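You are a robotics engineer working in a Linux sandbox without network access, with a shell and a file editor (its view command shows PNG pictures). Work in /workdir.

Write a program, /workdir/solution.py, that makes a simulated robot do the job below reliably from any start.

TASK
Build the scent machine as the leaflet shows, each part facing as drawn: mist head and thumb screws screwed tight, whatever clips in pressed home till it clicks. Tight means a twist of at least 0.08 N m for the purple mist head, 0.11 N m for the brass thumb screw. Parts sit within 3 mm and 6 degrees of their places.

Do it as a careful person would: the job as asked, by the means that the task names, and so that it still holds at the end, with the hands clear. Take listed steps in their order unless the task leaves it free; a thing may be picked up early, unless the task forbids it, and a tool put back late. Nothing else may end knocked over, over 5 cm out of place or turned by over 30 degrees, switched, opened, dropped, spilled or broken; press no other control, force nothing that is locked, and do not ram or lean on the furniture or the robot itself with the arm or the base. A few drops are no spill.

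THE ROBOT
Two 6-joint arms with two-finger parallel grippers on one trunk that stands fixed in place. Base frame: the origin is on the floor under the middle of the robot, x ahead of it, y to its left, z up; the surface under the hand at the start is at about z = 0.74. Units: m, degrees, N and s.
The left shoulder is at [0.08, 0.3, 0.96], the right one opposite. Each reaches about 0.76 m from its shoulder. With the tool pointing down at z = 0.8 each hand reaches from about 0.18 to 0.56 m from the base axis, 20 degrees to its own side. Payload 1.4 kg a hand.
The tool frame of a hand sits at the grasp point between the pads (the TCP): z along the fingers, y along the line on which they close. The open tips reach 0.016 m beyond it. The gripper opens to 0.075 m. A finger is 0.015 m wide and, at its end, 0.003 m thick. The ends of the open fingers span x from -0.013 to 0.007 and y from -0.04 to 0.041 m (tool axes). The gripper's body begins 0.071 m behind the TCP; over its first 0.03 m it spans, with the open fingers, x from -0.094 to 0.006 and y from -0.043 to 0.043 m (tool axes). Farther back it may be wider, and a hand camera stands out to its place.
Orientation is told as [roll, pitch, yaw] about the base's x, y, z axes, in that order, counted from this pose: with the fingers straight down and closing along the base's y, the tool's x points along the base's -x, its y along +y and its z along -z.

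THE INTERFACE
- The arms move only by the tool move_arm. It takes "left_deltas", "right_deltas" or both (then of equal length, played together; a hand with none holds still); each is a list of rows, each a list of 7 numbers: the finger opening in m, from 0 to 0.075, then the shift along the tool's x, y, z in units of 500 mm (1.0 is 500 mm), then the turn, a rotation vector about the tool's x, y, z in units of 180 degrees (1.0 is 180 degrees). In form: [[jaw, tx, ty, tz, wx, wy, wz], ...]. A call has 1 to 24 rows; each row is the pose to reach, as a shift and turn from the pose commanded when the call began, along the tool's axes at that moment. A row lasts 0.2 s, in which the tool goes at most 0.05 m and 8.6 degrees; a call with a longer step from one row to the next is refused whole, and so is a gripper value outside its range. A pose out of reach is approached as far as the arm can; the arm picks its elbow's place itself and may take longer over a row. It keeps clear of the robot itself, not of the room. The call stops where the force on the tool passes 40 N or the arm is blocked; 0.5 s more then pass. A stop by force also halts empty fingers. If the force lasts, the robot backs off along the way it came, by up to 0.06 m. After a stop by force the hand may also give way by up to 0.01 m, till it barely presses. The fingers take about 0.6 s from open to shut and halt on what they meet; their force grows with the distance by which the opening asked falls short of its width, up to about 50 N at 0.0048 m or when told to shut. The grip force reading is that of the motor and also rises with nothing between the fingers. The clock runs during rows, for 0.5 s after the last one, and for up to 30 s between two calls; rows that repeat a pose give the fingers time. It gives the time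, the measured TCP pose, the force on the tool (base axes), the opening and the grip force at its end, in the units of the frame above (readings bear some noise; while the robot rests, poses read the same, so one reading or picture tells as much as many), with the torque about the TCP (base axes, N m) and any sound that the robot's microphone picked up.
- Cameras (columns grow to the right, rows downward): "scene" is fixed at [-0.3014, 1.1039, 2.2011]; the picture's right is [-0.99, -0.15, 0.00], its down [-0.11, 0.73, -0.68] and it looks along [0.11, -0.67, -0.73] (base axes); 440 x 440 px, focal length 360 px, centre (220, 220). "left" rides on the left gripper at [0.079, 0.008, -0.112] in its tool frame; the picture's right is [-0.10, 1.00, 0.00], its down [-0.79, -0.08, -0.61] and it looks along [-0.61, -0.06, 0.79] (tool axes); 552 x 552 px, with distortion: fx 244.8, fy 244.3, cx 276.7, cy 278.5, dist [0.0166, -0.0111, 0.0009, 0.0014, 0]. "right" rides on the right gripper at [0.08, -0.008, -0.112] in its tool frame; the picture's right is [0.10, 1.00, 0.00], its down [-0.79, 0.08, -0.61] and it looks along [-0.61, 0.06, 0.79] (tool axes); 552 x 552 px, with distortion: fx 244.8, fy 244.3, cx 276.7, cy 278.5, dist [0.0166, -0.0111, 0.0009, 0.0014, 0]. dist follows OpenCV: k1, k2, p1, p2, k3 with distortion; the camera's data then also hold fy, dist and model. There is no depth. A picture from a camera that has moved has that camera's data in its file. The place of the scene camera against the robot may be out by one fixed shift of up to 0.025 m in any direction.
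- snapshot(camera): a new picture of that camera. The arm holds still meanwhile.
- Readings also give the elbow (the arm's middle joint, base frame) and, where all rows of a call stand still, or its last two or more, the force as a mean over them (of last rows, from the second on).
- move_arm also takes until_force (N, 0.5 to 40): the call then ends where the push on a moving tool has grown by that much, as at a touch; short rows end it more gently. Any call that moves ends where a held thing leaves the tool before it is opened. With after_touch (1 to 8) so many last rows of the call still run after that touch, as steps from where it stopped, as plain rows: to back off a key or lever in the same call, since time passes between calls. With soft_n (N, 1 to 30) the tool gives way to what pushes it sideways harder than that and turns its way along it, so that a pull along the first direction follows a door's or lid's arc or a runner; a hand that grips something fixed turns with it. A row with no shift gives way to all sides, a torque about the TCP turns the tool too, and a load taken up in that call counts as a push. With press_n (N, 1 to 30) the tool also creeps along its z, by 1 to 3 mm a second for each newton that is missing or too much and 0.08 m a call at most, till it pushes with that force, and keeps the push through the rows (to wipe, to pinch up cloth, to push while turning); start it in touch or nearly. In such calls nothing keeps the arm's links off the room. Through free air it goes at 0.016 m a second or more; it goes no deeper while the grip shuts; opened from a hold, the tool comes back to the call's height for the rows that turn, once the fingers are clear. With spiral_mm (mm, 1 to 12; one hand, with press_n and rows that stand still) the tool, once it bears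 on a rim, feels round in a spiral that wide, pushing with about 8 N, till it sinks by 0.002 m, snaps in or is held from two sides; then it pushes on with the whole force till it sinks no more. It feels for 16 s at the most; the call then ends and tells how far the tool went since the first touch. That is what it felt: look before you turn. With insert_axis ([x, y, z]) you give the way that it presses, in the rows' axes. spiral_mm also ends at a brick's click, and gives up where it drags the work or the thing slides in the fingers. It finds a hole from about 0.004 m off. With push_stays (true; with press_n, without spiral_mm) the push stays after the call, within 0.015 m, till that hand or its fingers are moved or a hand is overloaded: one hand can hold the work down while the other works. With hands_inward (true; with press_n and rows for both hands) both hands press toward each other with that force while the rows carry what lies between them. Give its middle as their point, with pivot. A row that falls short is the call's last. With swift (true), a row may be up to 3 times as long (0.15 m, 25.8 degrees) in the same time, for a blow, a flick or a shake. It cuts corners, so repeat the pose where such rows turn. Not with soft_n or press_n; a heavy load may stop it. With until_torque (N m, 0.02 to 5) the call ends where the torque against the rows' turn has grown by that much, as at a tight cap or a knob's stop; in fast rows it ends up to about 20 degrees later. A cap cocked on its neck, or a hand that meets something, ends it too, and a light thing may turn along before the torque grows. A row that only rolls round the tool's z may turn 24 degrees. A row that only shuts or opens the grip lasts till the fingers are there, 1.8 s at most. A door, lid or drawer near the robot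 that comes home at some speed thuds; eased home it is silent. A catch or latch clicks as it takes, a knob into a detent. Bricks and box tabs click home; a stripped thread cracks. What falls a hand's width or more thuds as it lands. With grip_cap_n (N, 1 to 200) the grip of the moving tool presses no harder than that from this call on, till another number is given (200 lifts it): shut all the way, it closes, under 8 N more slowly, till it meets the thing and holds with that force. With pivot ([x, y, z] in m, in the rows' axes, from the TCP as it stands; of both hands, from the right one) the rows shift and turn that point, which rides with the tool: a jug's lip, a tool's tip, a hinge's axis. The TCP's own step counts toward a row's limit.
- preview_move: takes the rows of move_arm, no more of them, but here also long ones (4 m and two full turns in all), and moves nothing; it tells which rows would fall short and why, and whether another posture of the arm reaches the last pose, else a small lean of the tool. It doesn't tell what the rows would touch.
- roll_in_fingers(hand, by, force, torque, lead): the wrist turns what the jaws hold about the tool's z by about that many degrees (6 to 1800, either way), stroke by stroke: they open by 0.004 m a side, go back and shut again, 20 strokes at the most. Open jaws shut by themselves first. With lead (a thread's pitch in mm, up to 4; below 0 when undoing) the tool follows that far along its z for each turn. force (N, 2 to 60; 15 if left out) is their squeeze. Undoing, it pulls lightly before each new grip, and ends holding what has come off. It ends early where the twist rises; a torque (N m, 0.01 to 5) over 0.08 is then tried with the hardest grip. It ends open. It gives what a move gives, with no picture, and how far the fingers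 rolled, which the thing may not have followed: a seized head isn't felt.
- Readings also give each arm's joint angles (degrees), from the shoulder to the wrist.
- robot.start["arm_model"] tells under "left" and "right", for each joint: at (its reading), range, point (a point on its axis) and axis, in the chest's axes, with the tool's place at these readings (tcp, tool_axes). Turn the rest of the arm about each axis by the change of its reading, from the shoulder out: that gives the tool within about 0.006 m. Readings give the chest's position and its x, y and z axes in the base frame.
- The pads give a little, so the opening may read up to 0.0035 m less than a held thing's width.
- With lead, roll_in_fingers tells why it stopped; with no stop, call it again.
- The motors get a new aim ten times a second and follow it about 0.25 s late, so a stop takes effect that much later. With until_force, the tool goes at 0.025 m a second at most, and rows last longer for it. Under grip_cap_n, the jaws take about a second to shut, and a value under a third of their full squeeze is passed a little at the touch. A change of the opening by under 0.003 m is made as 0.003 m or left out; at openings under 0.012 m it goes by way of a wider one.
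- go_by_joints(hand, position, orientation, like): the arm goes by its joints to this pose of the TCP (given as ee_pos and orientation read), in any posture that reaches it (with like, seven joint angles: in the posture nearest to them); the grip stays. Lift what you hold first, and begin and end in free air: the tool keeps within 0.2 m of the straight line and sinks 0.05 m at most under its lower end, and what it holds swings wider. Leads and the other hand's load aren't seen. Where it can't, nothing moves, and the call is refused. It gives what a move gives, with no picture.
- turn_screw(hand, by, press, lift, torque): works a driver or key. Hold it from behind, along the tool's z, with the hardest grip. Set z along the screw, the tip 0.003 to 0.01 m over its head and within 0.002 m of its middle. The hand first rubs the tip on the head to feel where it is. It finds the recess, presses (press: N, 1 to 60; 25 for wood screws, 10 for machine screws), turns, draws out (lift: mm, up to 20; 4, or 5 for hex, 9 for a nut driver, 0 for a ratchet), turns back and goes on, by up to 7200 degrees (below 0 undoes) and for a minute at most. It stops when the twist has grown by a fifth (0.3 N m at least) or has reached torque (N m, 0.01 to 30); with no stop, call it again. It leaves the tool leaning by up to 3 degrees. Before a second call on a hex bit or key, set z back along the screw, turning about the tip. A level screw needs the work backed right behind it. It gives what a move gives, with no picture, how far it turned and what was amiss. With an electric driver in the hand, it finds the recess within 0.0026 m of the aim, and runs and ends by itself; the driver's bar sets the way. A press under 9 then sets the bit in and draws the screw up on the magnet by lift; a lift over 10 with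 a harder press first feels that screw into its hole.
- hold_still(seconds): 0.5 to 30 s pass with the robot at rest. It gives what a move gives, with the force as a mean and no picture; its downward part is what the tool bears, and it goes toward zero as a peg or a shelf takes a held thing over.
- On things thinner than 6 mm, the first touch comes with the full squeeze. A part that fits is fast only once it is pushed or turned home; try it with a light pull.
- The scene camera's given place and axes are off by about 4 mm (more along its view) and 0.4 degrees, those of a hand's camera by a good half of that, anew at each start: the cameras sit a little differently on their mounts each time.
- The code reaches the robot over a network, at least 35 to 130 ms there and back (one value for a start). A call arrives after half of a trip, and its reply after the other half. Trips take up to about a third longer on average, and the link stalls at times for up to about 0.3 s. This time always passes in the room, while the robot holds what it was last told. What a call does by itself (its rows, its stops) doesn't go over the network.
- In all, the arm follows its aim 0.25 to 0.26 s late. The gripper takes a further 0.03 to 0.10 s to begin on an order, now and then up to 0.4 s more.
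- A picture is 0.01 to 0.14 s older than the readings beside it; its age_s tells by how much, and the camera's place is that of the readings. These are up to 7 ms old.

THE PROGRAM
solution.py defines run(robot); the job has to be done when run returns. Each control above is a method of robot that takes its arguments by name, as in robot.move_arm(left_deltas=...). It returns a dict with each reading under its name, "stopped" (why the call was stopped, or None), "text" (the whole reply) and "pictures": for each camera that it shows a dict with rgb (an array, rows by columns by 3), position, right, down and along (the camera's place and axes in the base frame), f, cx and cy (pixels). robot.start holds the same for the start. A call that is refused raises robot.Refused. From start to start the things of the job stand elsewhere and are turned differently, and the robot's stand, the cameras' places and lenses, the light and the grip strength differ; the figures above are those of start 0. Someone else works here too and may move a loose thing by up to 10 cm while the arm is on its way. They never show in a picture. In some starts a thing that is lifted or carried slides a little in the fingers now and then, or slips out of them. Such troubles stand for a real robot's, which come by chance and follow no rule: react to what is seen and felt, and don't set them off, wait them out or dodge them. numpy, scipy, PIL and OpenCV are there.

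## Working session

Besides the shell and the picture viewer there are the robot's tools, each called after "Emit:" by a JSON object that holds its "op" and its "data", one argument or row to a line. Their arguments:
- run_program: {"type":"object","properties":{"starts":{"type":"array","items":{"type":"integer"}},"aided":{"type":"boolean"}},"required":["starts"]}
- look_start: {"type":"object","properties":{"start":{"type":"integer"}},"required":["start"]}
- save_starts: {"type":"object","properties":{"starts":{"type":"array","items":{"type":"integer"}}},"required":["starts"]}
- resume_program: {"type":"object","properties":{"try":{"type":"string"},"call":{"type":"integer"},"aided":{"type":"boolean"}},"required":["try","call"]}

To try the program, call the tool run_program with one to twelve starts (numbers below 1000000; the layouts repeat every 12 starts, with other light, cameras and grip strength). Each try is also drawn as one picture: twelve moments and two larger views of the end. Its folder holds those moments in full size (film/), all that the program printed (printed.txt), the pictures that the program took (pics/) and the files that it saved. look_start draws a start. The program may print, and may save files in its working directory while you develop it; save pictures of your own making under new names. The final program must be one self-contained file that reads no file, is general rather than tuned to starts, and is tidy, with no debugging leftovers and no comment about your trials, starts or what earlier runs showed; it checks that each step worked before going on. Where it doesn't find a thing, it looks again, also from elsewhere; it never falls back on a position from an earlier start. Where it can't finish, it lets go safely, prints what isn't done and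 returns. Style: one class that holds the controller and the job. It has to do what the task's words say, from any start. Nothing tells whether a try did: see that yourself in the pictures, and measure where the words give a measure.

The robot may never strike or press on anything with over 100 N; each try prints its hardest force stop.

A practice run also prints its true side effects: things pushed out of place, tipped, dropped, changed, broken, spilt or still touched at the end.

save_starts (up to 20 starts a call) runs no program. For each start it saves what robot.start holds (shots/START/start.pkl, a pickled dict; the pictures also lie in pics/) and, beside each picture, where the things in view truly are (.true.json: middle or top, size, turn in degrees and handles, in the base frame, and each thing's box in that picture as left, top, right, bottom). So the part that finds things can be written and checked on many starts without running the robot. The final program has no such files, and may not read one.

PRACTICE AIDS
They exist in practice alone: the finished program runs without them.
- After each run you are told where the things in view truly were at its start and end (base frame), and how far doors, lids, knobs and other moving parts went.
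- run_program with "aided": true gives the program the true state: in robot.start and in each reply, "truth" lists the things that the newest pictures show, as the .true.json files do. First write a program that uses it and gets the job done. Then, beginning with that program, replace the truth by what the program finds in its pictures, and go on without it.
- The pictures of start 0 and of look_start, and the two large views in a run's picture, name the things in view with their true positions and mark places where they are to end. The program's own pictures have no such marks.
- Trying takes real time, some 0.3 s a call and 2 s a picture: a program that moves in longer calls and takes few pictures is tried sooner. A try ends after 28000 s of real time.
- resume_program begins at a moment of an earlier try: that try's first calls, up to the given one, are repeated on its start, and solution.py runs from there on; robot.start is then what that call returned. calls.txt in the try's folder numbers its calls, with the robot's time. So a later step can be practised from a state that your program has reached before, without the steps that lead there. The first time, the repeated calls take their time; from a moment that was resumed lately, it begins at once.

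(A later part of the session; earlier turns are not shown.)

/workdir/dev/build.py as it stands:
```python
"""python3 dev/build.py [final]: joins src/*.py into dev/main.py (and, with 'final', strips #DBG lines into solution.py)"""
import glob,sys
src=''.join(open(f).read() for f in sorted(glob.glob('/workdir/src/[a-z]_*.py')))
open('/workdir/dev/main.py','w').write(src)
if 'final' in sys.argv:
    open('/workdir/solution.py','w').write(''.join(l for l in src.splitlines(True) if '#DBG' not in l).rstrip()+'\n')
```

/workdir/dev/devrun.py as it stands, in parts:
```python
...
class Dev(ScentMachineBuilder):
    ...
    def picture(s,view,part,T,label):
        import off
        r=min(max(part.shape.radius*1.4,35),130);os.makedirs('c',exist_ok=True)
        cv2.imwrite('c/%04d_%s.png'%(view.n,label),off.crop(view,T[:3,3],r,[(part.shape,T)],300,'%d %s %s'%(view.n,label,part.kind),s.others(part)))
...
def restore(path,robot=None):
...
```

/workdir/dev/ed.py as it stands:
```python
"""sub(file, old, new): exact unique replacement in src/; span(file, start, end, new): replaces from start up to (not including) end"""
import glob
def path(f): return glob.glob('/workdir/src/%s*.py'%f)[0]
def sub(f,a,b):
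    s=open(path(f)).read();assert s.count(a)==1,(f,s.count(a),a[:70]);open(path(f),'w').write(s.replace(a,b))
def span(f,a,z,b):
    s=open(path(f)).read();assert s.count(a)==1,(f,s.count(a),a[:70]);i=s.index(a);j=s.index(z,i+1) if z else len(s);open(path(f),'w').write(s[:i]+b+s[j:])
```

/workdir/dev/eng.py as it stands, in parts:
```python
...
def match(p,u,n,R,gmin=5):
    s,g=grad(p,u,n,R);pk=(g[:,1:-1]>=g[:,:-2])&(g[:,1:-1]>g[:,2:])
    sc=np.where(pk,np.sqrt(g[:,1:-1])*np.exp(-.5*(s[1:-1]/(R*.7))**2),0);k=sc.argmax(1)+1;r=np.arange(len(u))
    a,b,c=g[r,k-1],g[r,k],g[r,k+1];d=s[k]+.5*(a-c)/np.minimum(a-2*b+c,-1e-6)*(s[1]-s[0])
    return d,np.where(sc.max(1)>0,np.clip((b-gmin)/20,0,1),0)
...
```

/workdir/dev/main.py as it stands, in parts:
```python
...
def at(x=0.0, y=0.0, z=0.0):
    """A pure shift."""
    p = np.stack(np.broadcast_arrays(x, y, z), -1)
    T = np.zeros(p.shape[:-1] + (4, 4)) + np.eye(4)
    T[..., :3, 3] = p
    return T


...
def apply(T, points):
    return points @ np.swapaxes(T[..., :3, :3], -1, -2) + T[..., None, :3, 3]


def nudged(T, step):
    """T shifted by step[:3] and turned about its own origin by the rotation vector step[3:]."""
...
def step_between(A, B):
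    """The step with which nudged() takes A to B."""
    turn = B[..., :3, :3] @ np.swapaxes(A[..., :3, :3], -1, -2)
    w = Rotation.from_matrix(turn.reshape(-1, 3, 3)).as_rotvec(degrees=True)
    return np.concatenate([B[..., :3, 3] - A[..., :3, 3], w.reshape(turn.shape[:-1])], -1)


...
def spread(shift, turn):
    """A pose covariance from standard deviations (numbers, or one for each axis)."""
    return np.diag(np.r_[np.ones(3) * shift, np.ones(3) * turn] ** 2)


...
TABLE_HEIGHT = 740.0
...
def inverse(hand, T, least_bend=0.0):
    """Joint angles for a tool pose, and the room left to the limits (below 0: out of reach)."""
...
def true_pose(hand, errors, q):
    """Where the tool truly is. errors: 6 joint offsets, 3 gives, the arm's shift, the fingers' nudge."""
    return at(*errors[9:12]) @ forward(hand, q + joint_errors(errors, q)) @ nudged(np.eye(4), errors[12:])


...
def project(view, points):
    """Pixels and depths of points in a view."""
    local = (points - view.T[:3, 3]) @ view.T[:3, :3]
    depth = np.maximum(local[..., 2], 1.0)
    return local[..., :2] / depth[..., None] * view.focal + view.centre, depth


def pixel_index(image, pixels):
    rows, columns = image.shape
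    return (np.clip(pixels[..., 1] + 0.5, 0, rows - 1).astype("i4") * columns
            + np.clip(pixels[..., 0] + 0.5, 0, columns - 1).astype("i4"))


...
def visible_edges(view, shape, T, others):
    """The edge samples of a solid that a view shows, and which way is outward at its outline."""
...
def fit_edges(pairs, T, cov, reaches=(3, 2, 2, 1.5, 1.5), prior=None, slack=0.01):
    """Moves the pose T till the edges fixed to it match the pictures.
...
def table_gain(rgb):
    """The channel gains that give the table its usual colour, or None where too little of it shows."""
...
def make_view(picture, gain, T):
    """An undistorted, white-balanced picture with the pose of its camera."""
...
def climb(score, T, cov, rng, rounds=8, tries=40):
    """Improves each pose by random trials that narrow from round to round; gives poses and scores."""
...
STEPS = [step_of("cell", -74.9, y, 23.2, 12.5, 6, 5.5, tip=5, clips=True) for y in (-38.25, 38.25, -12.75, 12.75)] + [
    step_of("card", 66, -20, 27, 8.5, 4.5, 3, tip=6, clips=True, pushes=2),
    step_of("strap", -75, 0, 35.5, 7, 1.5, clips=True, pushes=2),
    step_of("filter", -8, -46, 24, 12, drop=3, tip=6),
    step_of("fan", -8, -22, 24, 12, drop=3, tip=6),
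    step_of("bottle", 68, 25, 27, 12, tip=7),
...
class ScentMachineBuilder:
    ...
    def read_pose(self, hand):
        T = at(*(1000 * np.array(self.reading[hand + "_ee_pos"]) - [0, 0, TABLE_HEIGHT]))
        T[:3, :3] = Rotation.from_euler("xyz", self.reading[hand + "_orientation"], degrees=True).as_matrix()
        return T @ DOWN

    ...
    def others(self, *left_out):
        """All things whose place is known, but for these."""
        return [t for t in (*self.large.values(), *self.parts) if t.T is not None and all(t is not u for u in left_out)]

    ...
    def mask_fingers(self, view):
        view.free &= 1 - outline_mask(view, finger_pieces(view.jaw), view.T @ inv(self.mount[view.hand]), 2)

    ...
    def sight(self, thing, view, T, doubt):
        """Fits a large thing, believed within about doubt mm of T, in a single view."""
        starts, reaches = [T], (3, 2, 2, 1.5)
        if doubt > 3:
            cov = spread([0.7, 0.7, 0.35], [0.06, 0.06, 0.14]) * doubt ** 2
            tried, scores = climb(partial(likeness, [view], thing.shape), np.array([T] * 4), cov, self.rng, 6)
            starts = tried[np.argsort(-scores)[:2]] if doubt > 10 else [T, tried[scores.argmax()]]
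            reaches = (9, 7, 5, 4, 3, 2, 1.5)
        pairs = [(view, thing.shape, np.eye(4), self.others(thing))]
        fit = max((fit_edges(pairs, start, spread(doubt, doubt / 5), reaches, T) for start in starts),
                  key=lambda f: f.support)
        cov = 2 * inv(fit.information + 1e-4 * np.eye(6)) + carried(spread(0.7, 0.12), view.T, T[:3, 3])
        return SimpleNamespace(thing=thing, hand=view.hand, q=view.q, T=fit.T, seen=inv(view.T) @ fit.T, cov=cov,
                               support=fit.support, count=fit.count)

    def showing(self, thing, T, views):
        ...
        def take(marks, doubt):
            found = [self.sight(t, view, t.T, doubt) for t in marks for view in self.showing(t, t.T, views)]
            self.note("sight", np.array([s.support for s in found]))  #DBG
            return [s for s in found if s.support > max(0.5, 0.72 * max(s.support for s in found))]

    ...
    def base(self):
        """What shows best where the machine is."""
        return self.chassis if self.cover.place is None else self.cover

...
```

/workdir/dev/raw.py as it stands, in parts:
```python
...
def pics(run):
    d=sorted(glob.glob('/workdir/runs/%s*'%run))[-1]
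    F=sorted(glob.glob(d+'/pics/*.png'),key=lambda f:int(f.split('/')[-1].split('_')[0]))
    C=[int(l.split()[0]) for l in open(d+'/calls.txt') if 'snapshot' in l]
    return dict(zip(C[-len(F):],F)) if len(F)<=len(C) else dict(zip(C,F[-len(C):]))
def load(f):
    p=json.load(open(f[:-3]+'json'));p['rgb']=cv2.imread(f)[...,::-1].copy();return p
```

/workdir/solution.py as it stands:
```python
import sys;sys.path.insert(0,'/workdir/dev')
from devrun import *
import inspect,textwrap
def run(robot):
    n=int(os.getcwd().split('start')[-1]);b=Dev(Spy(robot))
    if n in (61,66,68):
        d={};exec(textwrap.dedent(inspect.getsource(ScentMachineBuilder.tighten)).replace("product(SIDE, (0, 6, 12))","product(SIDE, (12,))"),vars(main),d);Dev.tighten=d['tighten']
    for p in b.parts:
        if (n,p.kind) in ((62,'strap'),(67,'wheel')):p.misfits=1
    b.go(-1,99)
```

View /workdir/pics/m.png

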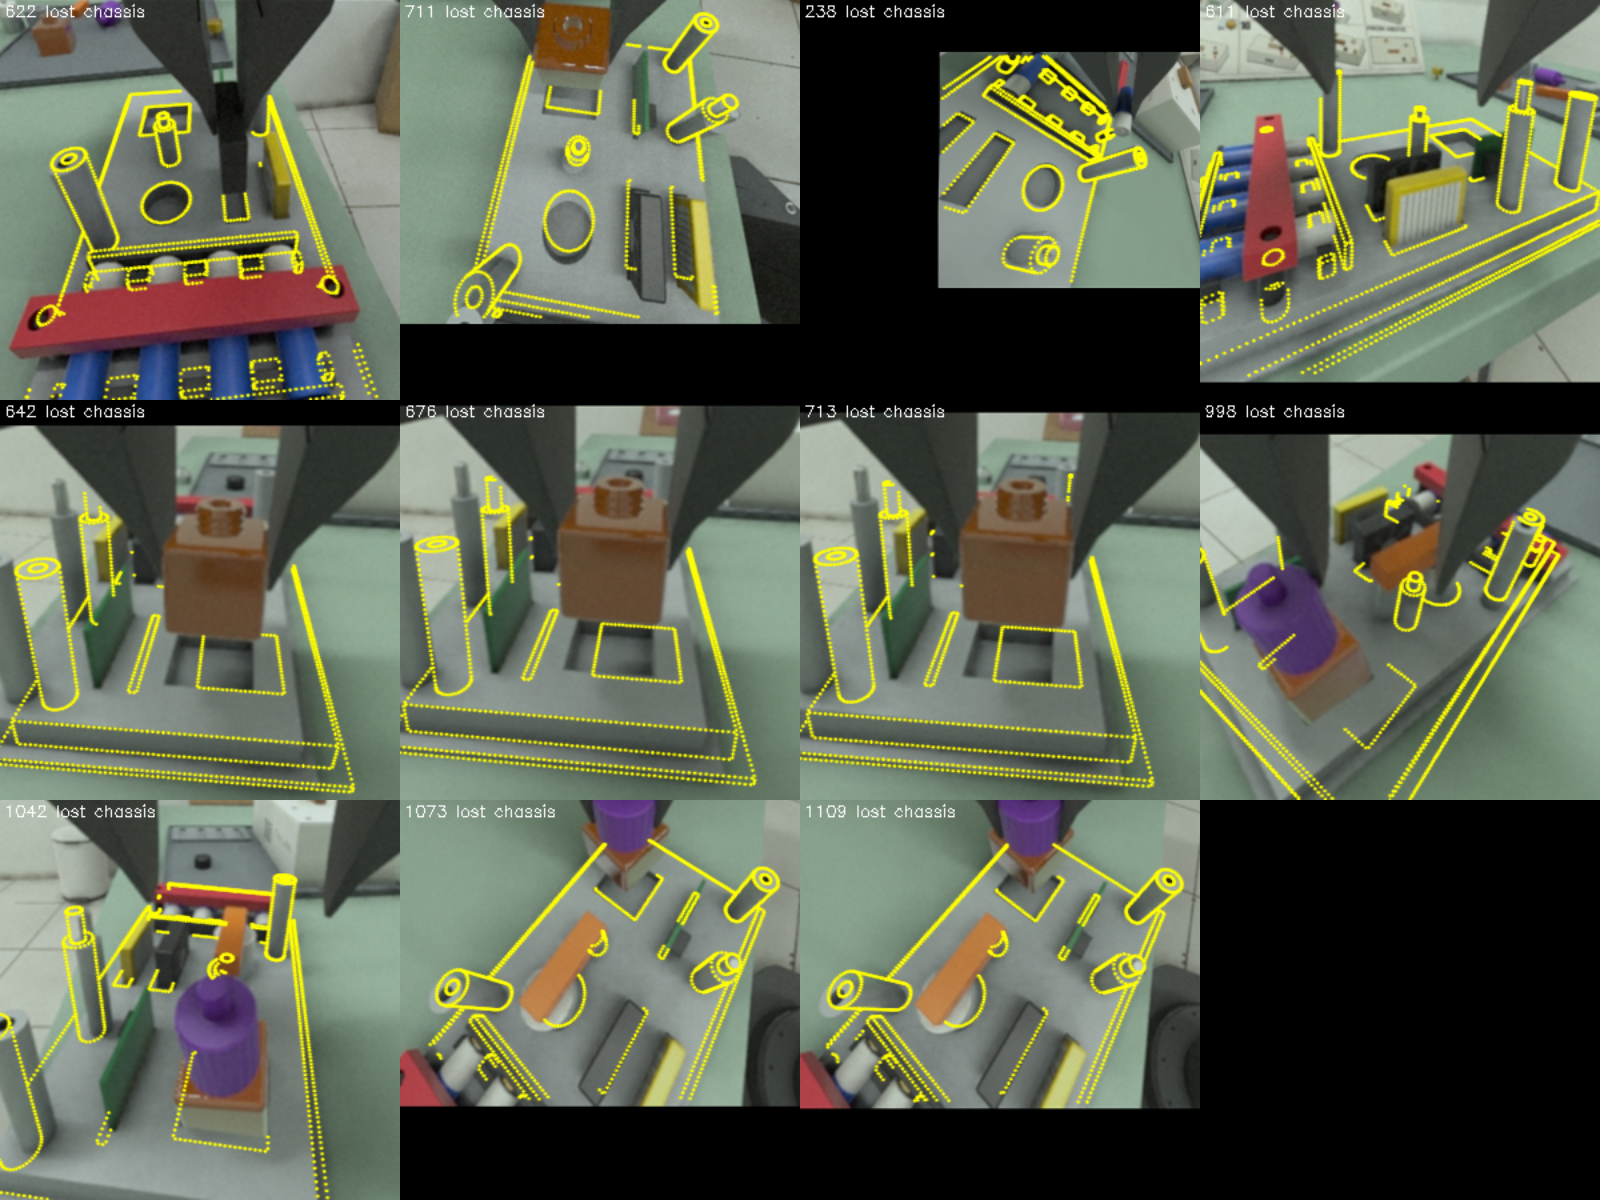

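```bash
cd /workdir; cat dev/raw.py; python3 dev/lg.py 047_start67 925 1080 'anchor|settled|vote|spot|slid|dip|grip_cap|stops so' | cut -c1-150 | head -75
```

```text
"""raw pictures of a run by call number"""
import glob,json,cv2,numpy as np
def pics(run):
    d=sorted(glob.glob('/workdir/runs/%s*'%run))[-1]
    F=sorted(glob.glob(d+'/pics/*.png'),key=lambda f:int(f.split('/')[-1].split('_')[0]))
    C=[int(l.split()[0]) for l in open(d+'/calls.txt') if 'snapshot' in l]
    return dict(zip(C[-len(F):],F)) if len(F)<=len(C) else dict(zip(C,F[-len(C):]))
def load(f):
    p=json.load(open(f[:-3]+'json'));p['rgb']=cv2.imread(f)[...,::-1].copy();return p
925 register 5 0.65 914.96 [-2.65 1.66 1.4 -0.05 -0.3 -0.14]
925 held mist head 1.04 0.78 [-0.41 0.26 1.68 -0.12 -0.67 -0.05]
927 register 1 0.63 909.14 [ 0.93 -0.15 -0.35 0.29 0.04 -0.19]
927 held mist head 1.05 0.80 [-0.9 0.35 2.39 -0.13 -0.66 0.01]
933 register 1 0.67 968.73 [ 0.89 -0.88 0.65 -0.06 -0.03 -0.07]
933 held mist head 1.05 0.80 [-1.15 0.39 2.74 -0.17 -0.64 0.04]
938 TRUE(ch) mist head [70. 25. 95.] yaw 22 tilt 1.0
945 bear 7 [-0.6 -0.7 -1.9 -0.5 0.1 0.0]
945 lift [ 0.0 0.4 -3.5]
950 register 3 0.80 359.07 [ 0.57 -1.94 2.19 0. -0.29 0.62]
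952 register 3 0.70 933.48 [ 0.29 0.8 2.65 0.45 0.09 -0.52]
952 is_in mist head 1.10 0.65 [ 0.58 0.02 3.76 -0.34 -0.18 0. ]
952 TRUE(ch) mist head [68. 26. 70.] yaw 22 tilt 0.0
952 arc right 6 24 [16.3, 26.0, 24.0]
954 register 5 0.61 1031.79 [-1.26 0.51 2.41 0.23 0.31 0.44]
955 register 1.00 0.62 1013.07 [ 0.05 -0.01 0.02 0.02 0.01 -0.03]
#959 t1584 r {n24, until_torque: 0.092} F[-5.3, -2.3, 0.3] w28.8 g32
959 turned 172.5 11.7 [-0.04, -0.08, 0.1]
963 register 1.00 0.61 955.96 [-1.37 0.19 0.86 0.12 0.04 0.15]
#967 t1603 r {n24, until_torque: 0.092} F[1.4, 1.0, 1.3] w29.1 g26
967 turned 172.3 14.7 [-0.03, -0.07, 0.0]
971 register 1.00 0.62 973.97 [ 2.13 -0.12 0.66 0.24 0.09 -0.17]
#977 t1623 r {n24, until_torque: 0.092} F[-1.4, -2.1, 1.7] w28.5 g32
977 turned 172.4 13.3 [-0.03, -0.01, 0.0]
981 register 1.00 0.58 940.87 [-0.85 0.98 -0.12 0.07 -0.15 0.07]
#984 t1642 r {n24, until_torque: 0.092} F[3.6, 3.0, 2.8] w28.5 g32
984 turned 172.5 12.7 [-0.07, 0.03, 0.0]
988 register 1.00 0.61 964.30 [ 0.68 -0.43 0.92 0.1 0.14 0.01]
#994 t1660 r {n24, until_torque: 0.092} F[-0.5, 0.2, 0.6] w0.0 g41 row 21 (right hand): the held thing left the tool
994 turned 143.0 11.2 [0.0, 0.02, -0.0]
998 register 1.00 0.19 1130.78 [15.79 5.29 -6.82 -1.82 -0.35 -2.39]
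998 TROUBLE the machine is not where it was
1007 large chassis (0.27190541661835393, ([ 1.97, -4.54, -10.02, -0.48, 0.04, -1.3]))
1040 large chassis [451.1 24.5] [0.3 0.3 0.4 0.3] 0.00
1040 large chassis [451.1 24.5] [0.5 0.6 0.6 0.6] 1074.46
1040 large chassis [452.2 26.5] [0.5 0.6 0.6 0.6] 1081.13
1040 large chassis [452.2 26.5] [0.3 0.3 0.4 0.3] 0.00
1042 register 3 0.33 975.53 [-5.45 -2.79 7.91 0.79 1.23 0.31]
1042 TROUBLE the machine is not where it was
1051 large chassis (0.7817293210233207, ([ 0.14, -0.92, 0.18, -0.02, -0.07, -0.0]))
1053 register 3 0.74 480.84 [ 0.04 1.22 2.17 -0.2 0.15 0.27]
1055 register 3 0.64 425.87 [ 0.07 -1.66 -0.27 -1.09 0.8 -0.63]
1055 is_in mist head 1.02 0.60 [ -7.37 -10.18 2.62 9.84 -8.53 0. ]
1055 TRUE(ch) mist head [79.2 21.2 68. ] yaw 24 tilt 13.0
1060 examine mist head [(1.03, 0.58, ([-0.14, 5.58, 0.7 , 1.58, 1.21, 0.13])), (0.4, 0.18, ([ -0.19, 3.11, 2.21, -49.41, -165.95, -16.31]))]
1060 plan mist head 0.3 right [] 30.0 [-1.5 0. 4. ] tilts 13.5 0.0 z 64.0 [1.3, 20.1, 0.3, 20.1]
1062 before mist head 1.14 0.66 [-0.19 -1.59 -1. -0.33 -0.99 1.11]
1073 register 5 0.43 887.69 [-2.6 2.2 -0.79 0.39 0.07 -0.23]
1073 TROUBLE the machine is not where it was
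1077 put down 3.3 [ 558. -272. 29.8]
```

```bash
cd /workdir; ls runs/047_start67 | head -40 | tr '\n' ' '; sed -n 640,642p runs/047_start67/calls.txt | cut -c1-200; ls runs/047_start67/pics | head -4; cat runs/047_start67/pics/$(ls runs/047_start67/pics | grep json | head -1) | tr -d ' \n'; echo; grep -n -A48 "^def fit_edges" src/c_vision.py; grep -n -A22 "^def likeness" src/d_search.py; grep -n -A18 "^def climb" src/d_search.py; grep -n -A14 "^def make_view" src/c_vision.py
```

```text
c calls.txt ck_end.pkl ck_s0.pkl ck_s1.pkl ck_s10.pkl ck_s11.pkl ck_s12.pkl ck_s13.pkl ck_s14.pkl ck_s15.pkl ck_s16.pkl ck_s17.pkl ck_s2.pkl ck_s3.pkl ck_s4.pkl ck_s5.pkl ck_s6.pkl ck_s7.pkl ck_s8.pkl ck_s9.pkl ck_stock.pkl film film.png log.txt pics printed.txt solution.py 640 1081.2 s snapshot
641 1086.5 s move_arm
642 1086.6 s snapshot
000_left.json
000_left.png
000_right.json
000_right.png
{"position":[0.2374,0.1125,1.0976],"right":[0.1001,0.9949,0.0036],"down":[0.7819,-0.0809,0.6182],"along":[0.6153,-0.0592,-0.786],"f":244.8,"cx":276.7,"cy":278.5,"fy":244.3,"dist":[0.0166,-0.0111,0.0009,0.0014,0],"model":"radial","age_s":0.044}
83:def fit_edges(pairs, T, cov, reaches=(3, 2, 2, 1.5, 1.5), prior=None, slack=0.01):
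84-    """Moves the pose T till the edges fixed to it match the pictures.
85-
86-    pairs holds (view, solid, its pose in T, things that may hide it). The pose is drawn toward
87-    prior (T if none) with the covariance cov. One more unknown takes up the blur that makes
88-    outlines seem wider or narrower, and each pair may slide in its picture by about slack pixels.
89-    Gives the pose, its covariance, the share of the edges that were found, and their number.
90-    """
91-    prior, slides = T if prior is None else prior, np.zeros((len(pairs), 2))
92-    stiffness = np.diag(np.r_[np.zeros(6), 1 / 0.2 ** 2, np.full(slides.size, 1 / slack ** 2)])
93-    stiffness[:6, :6] = inv(cov)
94-    result = SimpleNamespace(T=T, cov=cov, support=0.0, count=0.0, information=np.zeros((6, 6)))
95-    for k, reach in enumerate(reaches):
96-        if k % 3 == 0:
97-            seen = [visible_edges(view, shape, T @ place, others) for view, shape, place, others in pairs]
98-        terms = []
99-        for n, (view, shape, place, _) in enumerate(pairs):
100-            if len(seen[n][0]):
101-                rates, *rest = edge_terms(view, shape, T @ place, seen[n], T[:3, 3], reach, slides[n])
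102-                terms.append([np.c_[rates[:, :7], np.kron(np.eye(len(pairs))[n], rates[:, 7:])], *rest])
103-        if not terms:
104-            return result
105-        J, offset, clarity, size = map(np.concatenate, zip(*terms))
106-        pull, step = stiffness @ np.r_[step_between(T, prior), 0, -slides.ravel()], np.zeros(len(stiffness))
107-        for scale in (reach / 2, reach / 3, reach / 4):
108-            weight = clarity * size / (1 + ((offset - J @ step) / scale) ** 2) / EDGE_NOISE ** 2
109-            H = J.T @ (J * weight[:, None]) + stiffness
110-            step = np.linalg.solve(H, J.T @ (weight * offset) + pull)
111-        T, slides = nudged(T, step[:6]), slides + step[7:].reshape(-1, 2)
112-    found = np.sqrt(clarity) * (np.abs(offset - J @ step) < 0.8)
113-    result.T, result.cov, result.count = T, inv(H)[:6, :6], size.sum()
114-    result.support = (found * size).sum() / (size.sum() + 5)
115-    result.information = inv(result.cov) - stiffness[:6, :6]
116-    return result
117-
118-
135:def likeness(views, shape, T, others=None):
136-    """How well a solid at each pose explains the colours: 1 if they fill its outline and end there."""
137-    points, labels = templates(shape)
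138-    total, weights = 0.0, 0.05
139-    for view in views:
140-        toward = np.einsum("nij,ni->nj", T[:, :3, :3], view.T[:3, 3] - T[:, :3, 3])
141-        k = (toward @ directions().T).argmax(1)
142-        world = apply(T, points[k])
143-        flat = pixel_index(view.free, project(view, world)[0])
144-        clear = view.free.take(flat)
145-        if others is not None:
146-            clear = in_sight(view, world.reshape(-1, 3), others).reshape(flat.shape)
147-        fits = colour_table().take(view.codes.take(flat) * len(COLOURS) + labels[k]) * clear
148-        inner, outer = clear[:, :INNER].sum(1), clear[:, INNER:].sum(1)
149-        weight = inner / INNER * 200 / np.maximum(norm(toward, axis=1), 150)
150-        total += weight * (fits[:, :INNER].sum(1) / (inner + 2) - fits[:, INNER:].sum(1) / (outer + 2))
151-        weights += weight
152-    return total / weights
153-
154-
155-def climb(score, T, cov, rng, rounds=8, tries=40):
156-    """Improves each pose by random trials that narrow from round to round; gives poses and scores."""
157-    for scale in np.geomspace(1, 0.2, rounds):
155:def climb(score, T, cov, rng, rounds=8, tries=40):
156-    """Improves each pose by random trials that narrow from round to round; gives poses and scores."""
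157-    for scale in np.geomspace(1, 0.2, rounds):
158-        steps = rng.multivariate_normal(np.zeros(6), cov * scale ** 2, (len(T), tries))
159-        steps[:, 0] = 0
160-        scores = score(nudged(T[:, None], steps).reshape(-1, 4, 4)).reshape(len(T), tries)
161-        best = np.take_along_axis(steps, np.argsort(-scores)[:, :4, None], 1)
162-        T = nudged(T, np.average(best, 1, [4, 2, 1, 1]))
163-    return T, score(T)
164-
165-
166-def holes_side(views, T):
167-    """The turn about its length that brings the bridge's model at T to have its holes where the views show them."""
168-    turns, scores = about("x", [0, 90, 180, 270]), []
169-    spots = np.array([(x + dx, dy, -7) for x in (-17, 17, -7, 7) for dx in (-1.5, 1.5) for dy in (-1.5, 1.5)])
170-    for face in T @ turns:
171-        dark, weights = 0.2 + 0.05 * face[2, 2], 1.0
172-        for view in views:
173-            pixels = project(view, apply(face, spots))[0]
```

```bash
cd /workdir; sed -n 1,82p src/c_vision.py; grep -n -A9 "^def pixel_index" src/*.py | cut -d- -f3- ; grep -n -A16 "^def make_view" src/*.py | cut -d- -f3-
```

```text
# ---------------------------------------------------------------- seeing

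EDGE_NOISE = 0.6  # pixels, for one of many neighbouring edge samples


def project(view, points):
    """Pixels and depths of points in a view."""
    local = (points - view.T[:3, 3]) @ view.T[:3, :3]
    depth = np.maximum(local[..., 2], 1.0)
    return local[..., :2] / depth[..., None] * view.focal + view.centre, depth


def pixel_index(image, pixels):
    rows, columns = image.shape
    return (np.clip(pixels[..., 1] + 0.5, 0, rows - 1).astype("i4") * columns
            + np.clip(pixels[..., 0] + 0.5, 0, columns - 1).astype("i4"))


def pick_pixels(image, pixels):
    """The values of an image at the nearest pixels, taken from its border beyond it."""
    return image.take(pixel_index(image, pixels))


def in_sight(view, points, things):
    """Which points are inside the picture and hidden neither by the gripper nor by these things."""
    clear = pick_pixels(view.free, project(view, points)[0]) > 0
    eye = view.T[:3, 3]
    for thing in (*things, *view.screens):
        i = np.flatnonzero(clear)
        rays, middle = points[i] - eye, thing.T[:3, 3] - eye
        distance = norm(rays, axis=1)
        rays /= distance[:, None]
        near = middle @ middle - (rays @ middle) ** 2 < thing.shape.radius ** 2
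        if near.any():
            run = cast(thing.shape, apply(inv(thing.T), eye[None])[0], rays[near] @ thing.T[:3, :3])[0]
            clear[i[near]] = run > distance[near] - 3
    return clear


def visible_edges(view, shape, T, others):
    """The edge samples of a solid that a view shows, and which way is outward at its outline."""
    eye = apply(inv(T), view.T[None, :3, 3])[0]
    rays = shape.points - eye
    facing = np.einsum("ijk,ik->ij", shape.normals, rays) < 0
    i = np.flatnonzero((facing[:, 0] != facing[:, 1]) | facing[:, 0] & shape.sharp)
    i = i[in_sight(view, apply(T, shape.points[i]), others)]
    i = i[cast(shape, eye, unit(rays[i]))[0] > norm(rays[i], axis=1) - 1]
    return i, facing[i, 0] != facing[i, 1]


def match_edges(view, pixels, normals, reach):
    """How far along its normal each sample finds an edge in the picture, and how clear that is."""
    steps = np.arange(-reach - 1, reach + 1.1, 0.5)
    across = normals[:, None, ::-1] * [0.8, -0.8]
    lines = pixels[:, None] + steps[:, None] * normals[:, None]
    profile = sum(cv2.remap(view.image, (lines + k * across).astype("f4"), None, cv2.INTER_CUBIC) / 192
                  for k in (-1, 0, 1))
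    change = norm(profile[:, 2:] - profile[:, :-2], axis=2)
    peaks = (change[:, 1:-1] >= change[:, :-2]) & (change[:, 1:-1] > change[:, 2:])
    merit = peaks * np.sqrt(change[:, 1:-1]) * np.exp(-(steps[2:-2] / reach) ** 2)
    best = merit.argmax(1)
    a, b, c = (change[np.arange(len(best)), best + k] for k in range(3))
    offset = steps[best + 2] + 0.25 * (a - c) / np.minimum(a - 2 * b + c, -1e-6)
    return offset, (merit.max(1) > 0) * np.clip((b - 4) / 12, 0, 1)


def edge_terms(view, shape, T, samples, pivot, reach, shift=0.0):
    """For edge samples: how a nudge about the pivot moves them in the picture, and where they should be."""
    i, outline = samples
    points, R = apply(T, shape.points[i]), T[:3, :3]
    pixels, depth = project(view, points)
    rays = points - view.T[:3, 3]
    sideways = unit(np.cross(rays, shape.tangents[i] @ R.T))
    sideways *= np.where((sideways * (shape.normals[i].sum(1) @ R.T)).sum(1) < 0, -1, 1)[:, None]
    flat = (sideways @ view.T[:3, :3])[:, :2]
    rate = sideways * (view.focal[0] / depth / (norm(flat, axis=1) + 1e-6))[:, None]
    offset, clarity = match_edges(view, pixels + shift, unit(flat), reach)
    size = shape.lengths[i] * view.focal[0] / depth * norm(np.cross(unit(rays), shape.tangents[i] @ R.T), axis=1)
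    rates = np.c_[rate, np.radians(np.cross(points - pivot, rate)), outline, unit(flat)]
    return rates, offset, clarity, np.minimum(size / 2, 1)


src/c_vision.py:13:def pixel_index(image, pixels):
    rows, columns = image.shape
    return (np.clip(pixels[..., 1] + 0.5, 0, rows - 1).astype("i4") * columns
            + np.clip(pixels[..., 0] + 0.5, 0, columns - 1).astype("i4"))


def pick_pixels(image, pixels):
    """The values of an image at the nearest pixels, taken from its border beyond it."""
    return image.take(pixel_index(image, pixels))

src/d_search.py:58:def make_view(picture, gain, T):
    """An undistorted, white-balanced picture with the pose of its camera."""
    K = np.array([[picture["f"], 0, picture["cx"]], [0, picture["fy"], picture["cy"]], [0, 0, 1]])
    size = picture["rgb"].shape[1], int(0.635 * len(picture["rgb"]))  # the gripper's body fills the rest
    lens = cv2.initUndistortRectifyMap(K, np.array(picture["dist"]), None, K, size, cv2.CV_32FC2)[0]
    image = cv2.remap((picture["rgb"] * gain).astype("f4"), lens, None, cv2.INTER_CUBIC)
    image = cv2.GaussianBlur(image, (0, 0), 0.5)
    bits = np.clip(cv2.GaussianBlur(image, (0, 0), 0.5) / 4, 0, 63).astype("i4")
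    free = np.zeros(size[::-1], "u1")
    free[6:-6, 6:-6] = 1
    return SimpleNamespace(image=(64 * image).astype("i2"), codes=bits[..., 0] << 12 | bits[..., 1] << 6 | bits[..., 2],
                           free=free, T=T, focal=K[[0, 1], [0, 1]], centre=K[:2, 2], screens=())


def outline_mask(view, pieces, T, margin):
    """The pixels that some pieces cover, widened by a margin."""
    mask = np.zeros_like(view.free)
```

```bash
cd /workdir; cp -r src src_047; cd dev; python3 - <<'E'
from ed import *
sub('d','''def holes_side(views, T):''','''def lined_up(view, shape, T, cov, others, rng):
    """Some poses, drawn about T with this covariance, at which a solid's edges run along edges in the picture."""
    def score(poses):
        return maps.take(ways * view.free.size + pixel_index(view.free, project(view, apply(poses, points))[0])).mean(1)

    i = visible_edges(view, shape, T, others)[0]
    if len(i) < 20:
        return T[None]
    i = rng.choice(i, 300)
    points = shape.points[i]
    along = np.subtract(*(project(view, apply(T, ends))[0] for ends in (points, points + shape.tangents[i])))
    ways = np.round(np.arctan2(along[:, 1], along[:, 0]) / (np.pi / 8)).astype(int) % 8
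    dy, dx = np.gradient(view.image.astype("f4") / 64, axis=(0, 1))
    maps = []
    for angle in np.arange(8) * np.pi / 8:
        across, along = (norm(dy * np.cos(a) - dx * np.sin(a), axis=2) for a in (angle, angle + np.pi / 2))
        edges = cv2.dilate(np.clip((across - 2 * along - 1) / 5, 0, 1) * view.free, np.ones((3, 3)))
        maps.append(cv2.GaussianBlur(edges, (0, 0), 1.5))
    maps = np.array(maps)
    poses = nudged(T, rng.multivariate_normal(np.zeros(6), cov, 3000))
    poses, scores = climb(score, poses[np.argsort(-score(poses))[:12]], cov / 12, rng, 5)
    return poses[np.argsort(-scores)[:2]]


def holes_side(views, T):''')
sub('n','''            reaches = (9, 7, 5, 4, 3, 2, 1.5)
        pairs = [(view, thing.shape, np.eye(4), self.others(thing))]
        fit = max((fit_edges(pairs, start, spread(doubt, doubt / 5), reaches, T) for start in starts),
                  key=lambda f: f.support)
''','''            reaches = (9, 7, 5, 4, 3, 2, 1.5)
        pairs, prior = [(view, thing.shape, np.eye(4), self.others(thing))], spread(doubt, doubt / 5)
        fits = [fit_edges(pairs, start, prior, reaches, T) for start in starts]
        if doubt > 3 and self.table is not None and max(fit.support for fit in fits) < 0.7:
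            fits += [fit_edges(pairs, start, prior, (4, 3, 2, 2, 1.5), T)
                     for start in lined_up(view, thing.shape, T, 2 * cov, self.others(thing), self.rng)]
        fit = max(fits, key=lambda fit: fit.support)
''')
E
cd ..; python3 dev/build.py; cat > dev/rv.py <<'E'
"""rebuild views of a run offline"""
import sys,re,os;sys.path.insert(0,'/workdir/dev')
from devrun import *
import raw
class Run:
    def __init__(s,run):
        s.d='/workdir/runs/'+run;s.P=raw.pics(run);s.ck=[];s.nom={}
        for k in range(18):
            f=s.d+'/ck_s%d.pkl'%k
            if os.path.exists(f):s.ck.append((pickle.loads(zlib.decompress(open(f,'rb').read()))[0],f,k))
        for n,f,k in s.ck:
            if n in s.P:
                h='left' if 'left' in s.P[n] else 'right';b=restore(f);s.nom[h]=inv(b.read_pose(h))@s.cam(raw.load(s.P[n]))
    def cam(s,p):
        T=at(*(1000*np.array(p['position'])-[0,0,TABLE_HEIGHT]));T[:3,:3]=Rotation.from_matrix(np.array([p['right'],p['down'],p['along']]).T).as_matrix();return T
    def state(s,n):
        f,k=[(f,k) for m,f,k in s.ck if m<n][-1];b=restore(f);b.true=b.save=lambda *a:None;return b,STEPS[k]
    def view(s,b,n,jaw=75):
        p=raw.load(s.P[n]);h='left' if 'left' in s.P[n] else 'right'
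        if h not in s.nom:return None
        q=inverse(h,s.cam(p)@inv(s.nom[h]))[0];g=table_gain(p['rgb'])
        v=make_view(p,b.gain[h] if g is None else g,true_pose(h,b.errors[h],q)@b.mount[h]);v.hand,v.q,v.jaw,v.n=h,q,jaw,n;b.mask_fingers(v);return v
E
cat > dev/t_reg.py <<'E'
from rv import *
for run in sys.argv[1:]:
    R=Run(run);n=0;w={};out=[]
    for l in open(R.d+'/log.txt'):
        m=re.match(r'#(\d+) t\d+ \S+ (.) .* w([\d.-]+) g',l)
        if m:w[m.group(2)]=float(m.group(3))
        m=re.match(r'  snap #(\d+) (.)',l)
        if m:n=int(m.group(1));h=m.group(2)
        m=re.match(r'  register ([\d.]+) ([\d.]+)',l)
        if m and float(m.group(2))<0.6 and n>R.ck[0][0] and n<1130:
            b,step=R.state(n);v=R.view(b,n,w[h])
            if v is None:continue
            t=time.process_time();s=b.sight(b.base(),v,b.base().T,5)
            if s.support<.55:s=max(s,b.sight(b.base(),v,b.base().T,12),key=lambda s:s.support)
            print(run[-2:],n,step.kind,m.group(1),m.group(2),'-> %.2f'%s.support,step_between(b.base().T,s.T).round(1),'%.1fs'%(time.process_time()-t))
E
cd dev; python3 t_reg.py 047_start67 047_start63 047_start65 | cut -c1-120 | head -50
```

```text
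67 562 filter 3 0.57 -> 0.58 [-1.2  5.   3.3  0.4  0.1  0.1] 1.4s
67 611 fan 3 0.32 -> 0.58 [ 0.7  0.6  4.5  0.3 -0.2  0.3] 0.4s
67 642 bottle 5 0.31 -> 0.64 [-2.6  4.1  1.4 -0.1  0.1  0.1] 0.3s
67 676 bottle 5 0.31 -> 0.62 [-2.8  4.6  1.7  0.1  0.1  0.1] 0.4s
67 713 bottle 5 0.28 -> 0.62 [-3.   4.5  1.7  0.   0.1  0.1] 0.4s
67 782 pump 5 0.54 -> 0.53 [ 0.7  0.7  4.   0.4 -0.  -0.4] 0.7s
67 784 pump 1 0.58 -> 0.45 [ 0.4  1.1  4.7  0.6 -0.2 -0.4] 0.6s
67 787 pump 1 0.55 -> 0.43 [-0.2  1.7  4.5  0.6 -0.2 -0.5] 0.7s
67 817 pump 3 0.58 -> 0.58 [ 0.3  0.3  2.6  0.3  0.2 -0.2] 0.4s
67 908 bridge 3 0.59 -> 0.56 [ 0.4 -0.8  3.1  0.6  0.2 -0.1] 0.3s
67 910 bridge 3 0.56 -> 0.61 [ 0.9  0.   3.1  0.2 -0.3  0.5] 0.3s
67 981 mist head 1.00 0.58 -> 0.58 [-1.2  0.8  4.5  0.9  0.8  0.2] 0.3s
67 998 mist head 1.00 0.19 -> 0.25 [-0.6 11.8  0.9 -0.9  1.  -5.2] 0.8s
67 1042 mist head 3 0.33 -> 0.23 [10.4  2.9  8.  -0.2  4.  -7. ] 0.8s
67 1073 mist head 5 0.43 -> 0.16 [-3.2  5.4 -5.5 -0.7  0.6 -2.7] 0.6s
67 1109 mist head 5 0.41 -> 0.17 [-8.7  8.9 -6.2  0.6  1.1 -7.3] 0.6s
63 622 fan 5 0.43 -> 0.65 [-1.2 -6.1  5.1 -0.7  0.1  0.1] 0.4s
63 711 bottle 5 0.34 -> 0.73 [ 1.   7.8 -0.6  0.3 -0.5 -0.1] 0.1s
63 1053 cover 5 0.59 -> 0.60 [-1.6 -6.2  5.4 -0.7  0.   0. ] 0.3s
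65 238 cell 5 0.29 -> 0.67 [ 0.5  3.3  2.5  0.3  0.  -0.7] 0.4s
65 981 bridge 3 0.59 -> 0.56 [-0.6  1.1  1.1  0.3 -0.3  0.1] 0.3s
65 1077 mist head 3 0.57 -> 0.67 [ 0.1 -1.5  1.4  0.2  0.  -0.4] 0.3s
```

```bash
cd /workdir; python3 dev/ins.py 047 cover | cut -c1-170; python3 dev/ins.py 046 cover | cut -c1-170;  python3 dev/lg.py 047_start63 1040 1150 'anchor|settled|vote|spot|grip_cap|stops so' | cut -c1-150 | head -48
```

```text
60 cover #1191  [ -1. -0.02 139. ] yaw 0 tilt 0.0 | 1.9 =>  1.00 0.84 [-1.01 -1.32 1.99 -0.
61 cover #993  [ 1. -0.02 140. ] yaw 0 tilt 0.0 | 3.0 =>  1.05 0.84 [-0.94 -0.6 3.41 -0.4
63 cover #1073  [ 3.03 -0.89 136. ] yaw 0 tilt 1.0 | 17.6 17.6 6.1 6.1 6.1 6.6 again
63 cover #1126  [ 4.89 2.26 135. ] yaw 1 tilt 1.0 | 18.1 18.1 17.9 18.4 again
63 cover #1171  [ 5.89 2.31 138. ] yaw 1 tilt 1.0 | 17.3 17.3 17.4 19.0 again
63 cover #1210  [ 4.99 0.26 137. ] yaw 1 tilt 1.0 | 18.1 18.1 16.1 17.4 again
63 cover #1258  [ 4.05 -0.79 135. ] yaw 1 tilt 1.0 | 17.0 17.0 17.4 18.1 again
63 cover #1330  [ 4.15 -2.79 138. ] yaw -1 tilt 1.0 | 17.4 17.4 7.4 7.4 5.7 6.8 again
63 cover #1380  [ 6.06 -0.58 138. ] yaw 1 tilt 1.0 | 17.8 17.8 18.5 19.6 again
63 cover #1415  [ 7.19 -2.5 137. ] yaw 0 tilt 1.0 | 18.1 18.1 7.3 7.3 5.0 6.0 again
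63 cover #1468  [ -1.03 0.96 137. ] yaw -2 tilt 1.0 | 40.0 40.0 5.7 5.7 6.8 7.5 again
63 cover #1517  [ 9.7 4.69 137. ] yaw 1 tilt 1.0 | 26.1 26.1 17.2 17.2 20.2 21.1 again
63 cover #1600  [ 0.07 -1. 139. ] yaw 0 tilt 1.0 | 5.1 5.1 6.1 7.5 again
63 cover #1641  [ 3.77 2.41 137. ] yaw 2 tilt 1.0 | 17.4 17.4 17.1 17.9 again
63 cover #1685  [ 1.88 1.2 138. ] yaw 2 tilt 1.0 | 17.5 17.5 5.1 5.1 6.2 7.4 again
63 cover #1735  [ 2.64 4.25 137. ] yaw 1 tilt 1.0 | 17.8 17.8 5.7 5.7 4.3 =>  0.56 0.37 [-2.04 0.68 5.99 -0.5
64 cover #1212  [ -0.98 1.02 139. ] yaw 0 tilt 0.0 | 3.1 =>  1.05 0.86 [ 0.5 -2.06 3.81 -0.5
65 cover #1103  [ 1. 0.02 141. ] yaw 0 tilt 0.0 | 1.6 =>  1.02 0.85 [ 0.57 -0.33 1.86 -0.
67 cover #1759  [ 0.71 1.22 140. ] yaw 0 tilt 1.0 | 1.2 =>  1.04 0.83 [ 0.38 -0.58 1.14 -0.
54 cover #979  [ 1.02 0.98 142. ] yaw 0 tilt 1.0 | 0.2 =>  0.99 0.80 [ 0.84 -0.78 0.24 -0.
56 cover #943  [ 2.02 -0.96 142. ] yaw 0 tilt 0.0 | 1.3 =>  1.07 0.85 [ 0.28 -0.36 1.06 -0.
57 cover #1405  [ -1. -1. 138.] yaw 1 tilt 1.0 | 2.5 =>  0.94 0.71 [-1. -1.25 1.3 -0.5 -
58 cover #1070  [ 1.98 -1.03 139. ] yaw 0 tilt 1.0 | 3.1 =>  1.08 0.84 [-0.54 -0.87 2.26 -0.
59 cover #1081  [ 2. 1. 142.] yaw 0 tilt 0.0 | 12.2 12.2 2.4 =>  1.09 0.84 [ 0.75 -0.42 1.29 -0.
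1044 register 3 0.76 855.86 [-0.53 -0.48 -0.25 0.04 -0.07 -0.05]
1046 register 3 0.76 476.84 [-0.27 -0.46 0.05 0.15 0.1 0.09]
1046 is_in mist head 1.15 0.66 [ 1.31 0.62 -2.05 0.05 0.29 0. ]
1046 TRUE(ch) mist head [68.1 25.3 64. ] yaw 38 tilt 0.0
1046 DONE 12 mist head
1046 CHECKPOINT s13 call 1046 clock 1816 real 1408 cpu 155
1046 STEP 13 cover
1051 large cover (0.8503750136885527, ([-2.48, -4.29, 1.23, 0.29, -0.45, -0.0]))
1051 plan cover 2.0 left [] 14.7 [-8.8 -5. 96.7] tilts 29.7 30.0 z 3.0 [2.1, 20.3, inf, inf]
1053 register 5 0.59 892.40 [-1.88 -5.98 5.6 -0.79 0.04 0.07]
1054 register 1.00 0.66 844.82 [ 0.02 -0.03 -0.08 0. 0.01 -0.01]
1056 before cover 1.05 0.81 [ 1.6 0.48 -1.29 -0.27 -0.58 -0.26]
1067 held cover 0.99 0.79 [-0.72 -0.45 1.42 0.3 -0.16 -0.06]
1069 held cover 0.99 0.86 [-0.72 -0.3 1.42 0.22 -0.11 -0.05]
1071 held cover 0.98 0.86 [-0.74 -0.28 1.43 0.21 -0.11 -0.05]
1074 held cover 0.98 0.85 [-0.78 -0.26 1.43 0.2 -0.11 -0.04]
1074 TRUE(ch) cover [ 3.0 -0.8 136. ] yaw 0 tilt 1.0
1088 lift [ 2.4 -2.7 17.5]
1088 lift [ 2.4 -2.7 17.5]
1095 dip 1 [ 0.4 -6.3 21.5 3.1 -0.1 0.1]
1098 slid [-1.1 -3.3 21.5 3.7 -0.0 -0.2]
1099 slid [ 0.3 4.7 19.8 2.6 -0.2 0.1]
1100 slid [-0.1 4.5 7.2 0.7 -0.0 0.0]
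1103 lift [-1.4 1.4 6.0]
1103 lift [-1.4 1.4 6.0]
1109 dip -1 [-0.7 8.1 16.7 -3.2 0.3 0.0]
1111 slid [-4.4 3.0 14.9 -3.8 0.9 -0.8 ]
1112 slid [-5.0 1.9 5.0 -1.3 0.5 -0.9]
1113 slid [-5.4 2.1 6.2 -0.1 1.1 -1.0]
1116 lift [-4.6 2.3 6.1]
1117 lift [-4.3 2.9 6.6]
1120 held cover 0.99 0.86 [-0.68 1.82 1.16 -0.78 -0.07 0.73]
1122 held cover 1.00 0.87 [-0.7 1.83 1.17 -0.8 -0.08 0.74]
1127 held cover 1.02 0.87 [-0.76 1.83 1.17 -0.81 -0.09 0.74]
1127 TRUE(ch) cover [ 4.8 2.2 135. ] yaw 1 tilt 1.0
1141 lift [-0.4 0.0 18.0]
1141 lift [-0.4 0.0 18.0]
1148 dip -1 [-1.0 4.6 15.2 -2.5 -0.0 -0.3 ]
1150 slid [-2.5 3.1 14.3 -3.4 0.7 -0.8]
```

```bash
cd /workdir; python3 dev/lg.py 047_start66 345 366 'anchor|vote|spot' | cut -c1-190 | tail -12; grep -E "^#36[0-4] " runs/047_start66/log.txt | cut -c1-150; grep -E "^#23[0-2] " runs/047_start63/log.txt | cut -c1-150; grep -B3 -A3 -E "^#232 " runs/047_start63/log.txt | grep -v "^#" | cut -c1-130
```

```text
351 CHECKPOINT s4 call 351 clock 601 real 645 cpu 111
351 STEP 4 card
356 examine card [(1.17, 0.81, ([-0.39, 0.41, -0.1 , -0.58, 0.28, 0.11])), (0.94, 0.64, ([-3.22, -0.75, -2.63, 0.21, 0.2 , -0.22]))]
356 plan card 6.3 right 1 50 [ 0. 11. -8.5] tilts 3.1 90.0 z 27.0 [inf, 22.5, inf, 22.4, 8.1, 6.3]
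359 before card 1.28 0.83 [-0.48 0.64 -0.15 -1.01 -1.27 -0.31]
362 settled [-0.1 0.2 -0.2 -0.1 -0.0 -0.0]
#363 t625 r {n2, grip_cap_n: 45} F[0.0, -0.5, 2.9] w47.7 g43
#364 t626 r {n6} F[2.1, -0.8, 0.6] w24.4 g0 stops so far: 1, the hardest at 40 N | row 3 (right hand): the force on the tool passed its limit at 40 N (the readings are from after the stop)
364 behind (15.380740034090826, 0.89305492785817) [ 27.5 38.2 104.1 30.5 90.8 75.3] [-0.0 -2.0 -0.6 3.5 0.2 -0.1]
364 TROUBLE the right hand did not get through its move (row 3 (right hand): the force on the tool passed its limit at 40 N (the readings are from after the stop); the commanded pose is now 
#365 t627 go_by_joints l {} F[0.3, 0.2, -0.7] w0.0 g0 stops so far: 1, the hardest at 40 N
#366 t628 go_by_joints r {} F[0.0, 0.6, 0.7] w0.0 g42 stops so far: 1, the hardest at 40 N
#360 t622 move_arm r {'right_deltas': 2} F[0.6, -0.4, 1.0] w65.9 g0 
#361 t623 move_arm r {'right_deltas': 4} F[-0.5, -1.5, 0.1] w65.9 g0 
#362 t624 move_arm r {'right_deltas': 2} F[-1.1, -1.4, 1.9] w65.9 g0 
#363 t625 move_arm r {'right_deltas': 2, 'grip_cap_n': 45} F[0.0, -0.5, 2.9] w47.7 g43 
#364 t626 move_arm r {'right_deltas': 6} F[2.1, -0.8, 0.6] w24.4 g0 stops so far: 1, the hardest at 40 N | stopped in row 3 (right hand): the force on
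#230 t434 move_arm l {'left_deltas': 2} F[-2.5, 2.0, 2.4] w0.0 g0 
#231 t435 move_arm l {'left_deltas': 2} F[-2.5, 2.4, 3.9] w0.0 g1 
#232 t437 move_arm l {'left_deltas': 8} F[1.3, 0.1, -0.1] w0.0 g1 heard: snap | stops so far: 1, the hardest at 40 N | stopped in row 7 (left hand): t
  touched [ 0.57 -1.38  1.53 -0.25 -0.29 -0.  ]
  behind (44.18486214642873, 6.7191752345532345) [44.28 56.47 65.5  45.64 99.34 41.87] [-0.2   3.19  1.77  1.65  0.88 -0.24]
  TROUBLE the left hand did not get through its move (stopped in row 7 (left hand): the force on the tool passed its limit at 40 N
```

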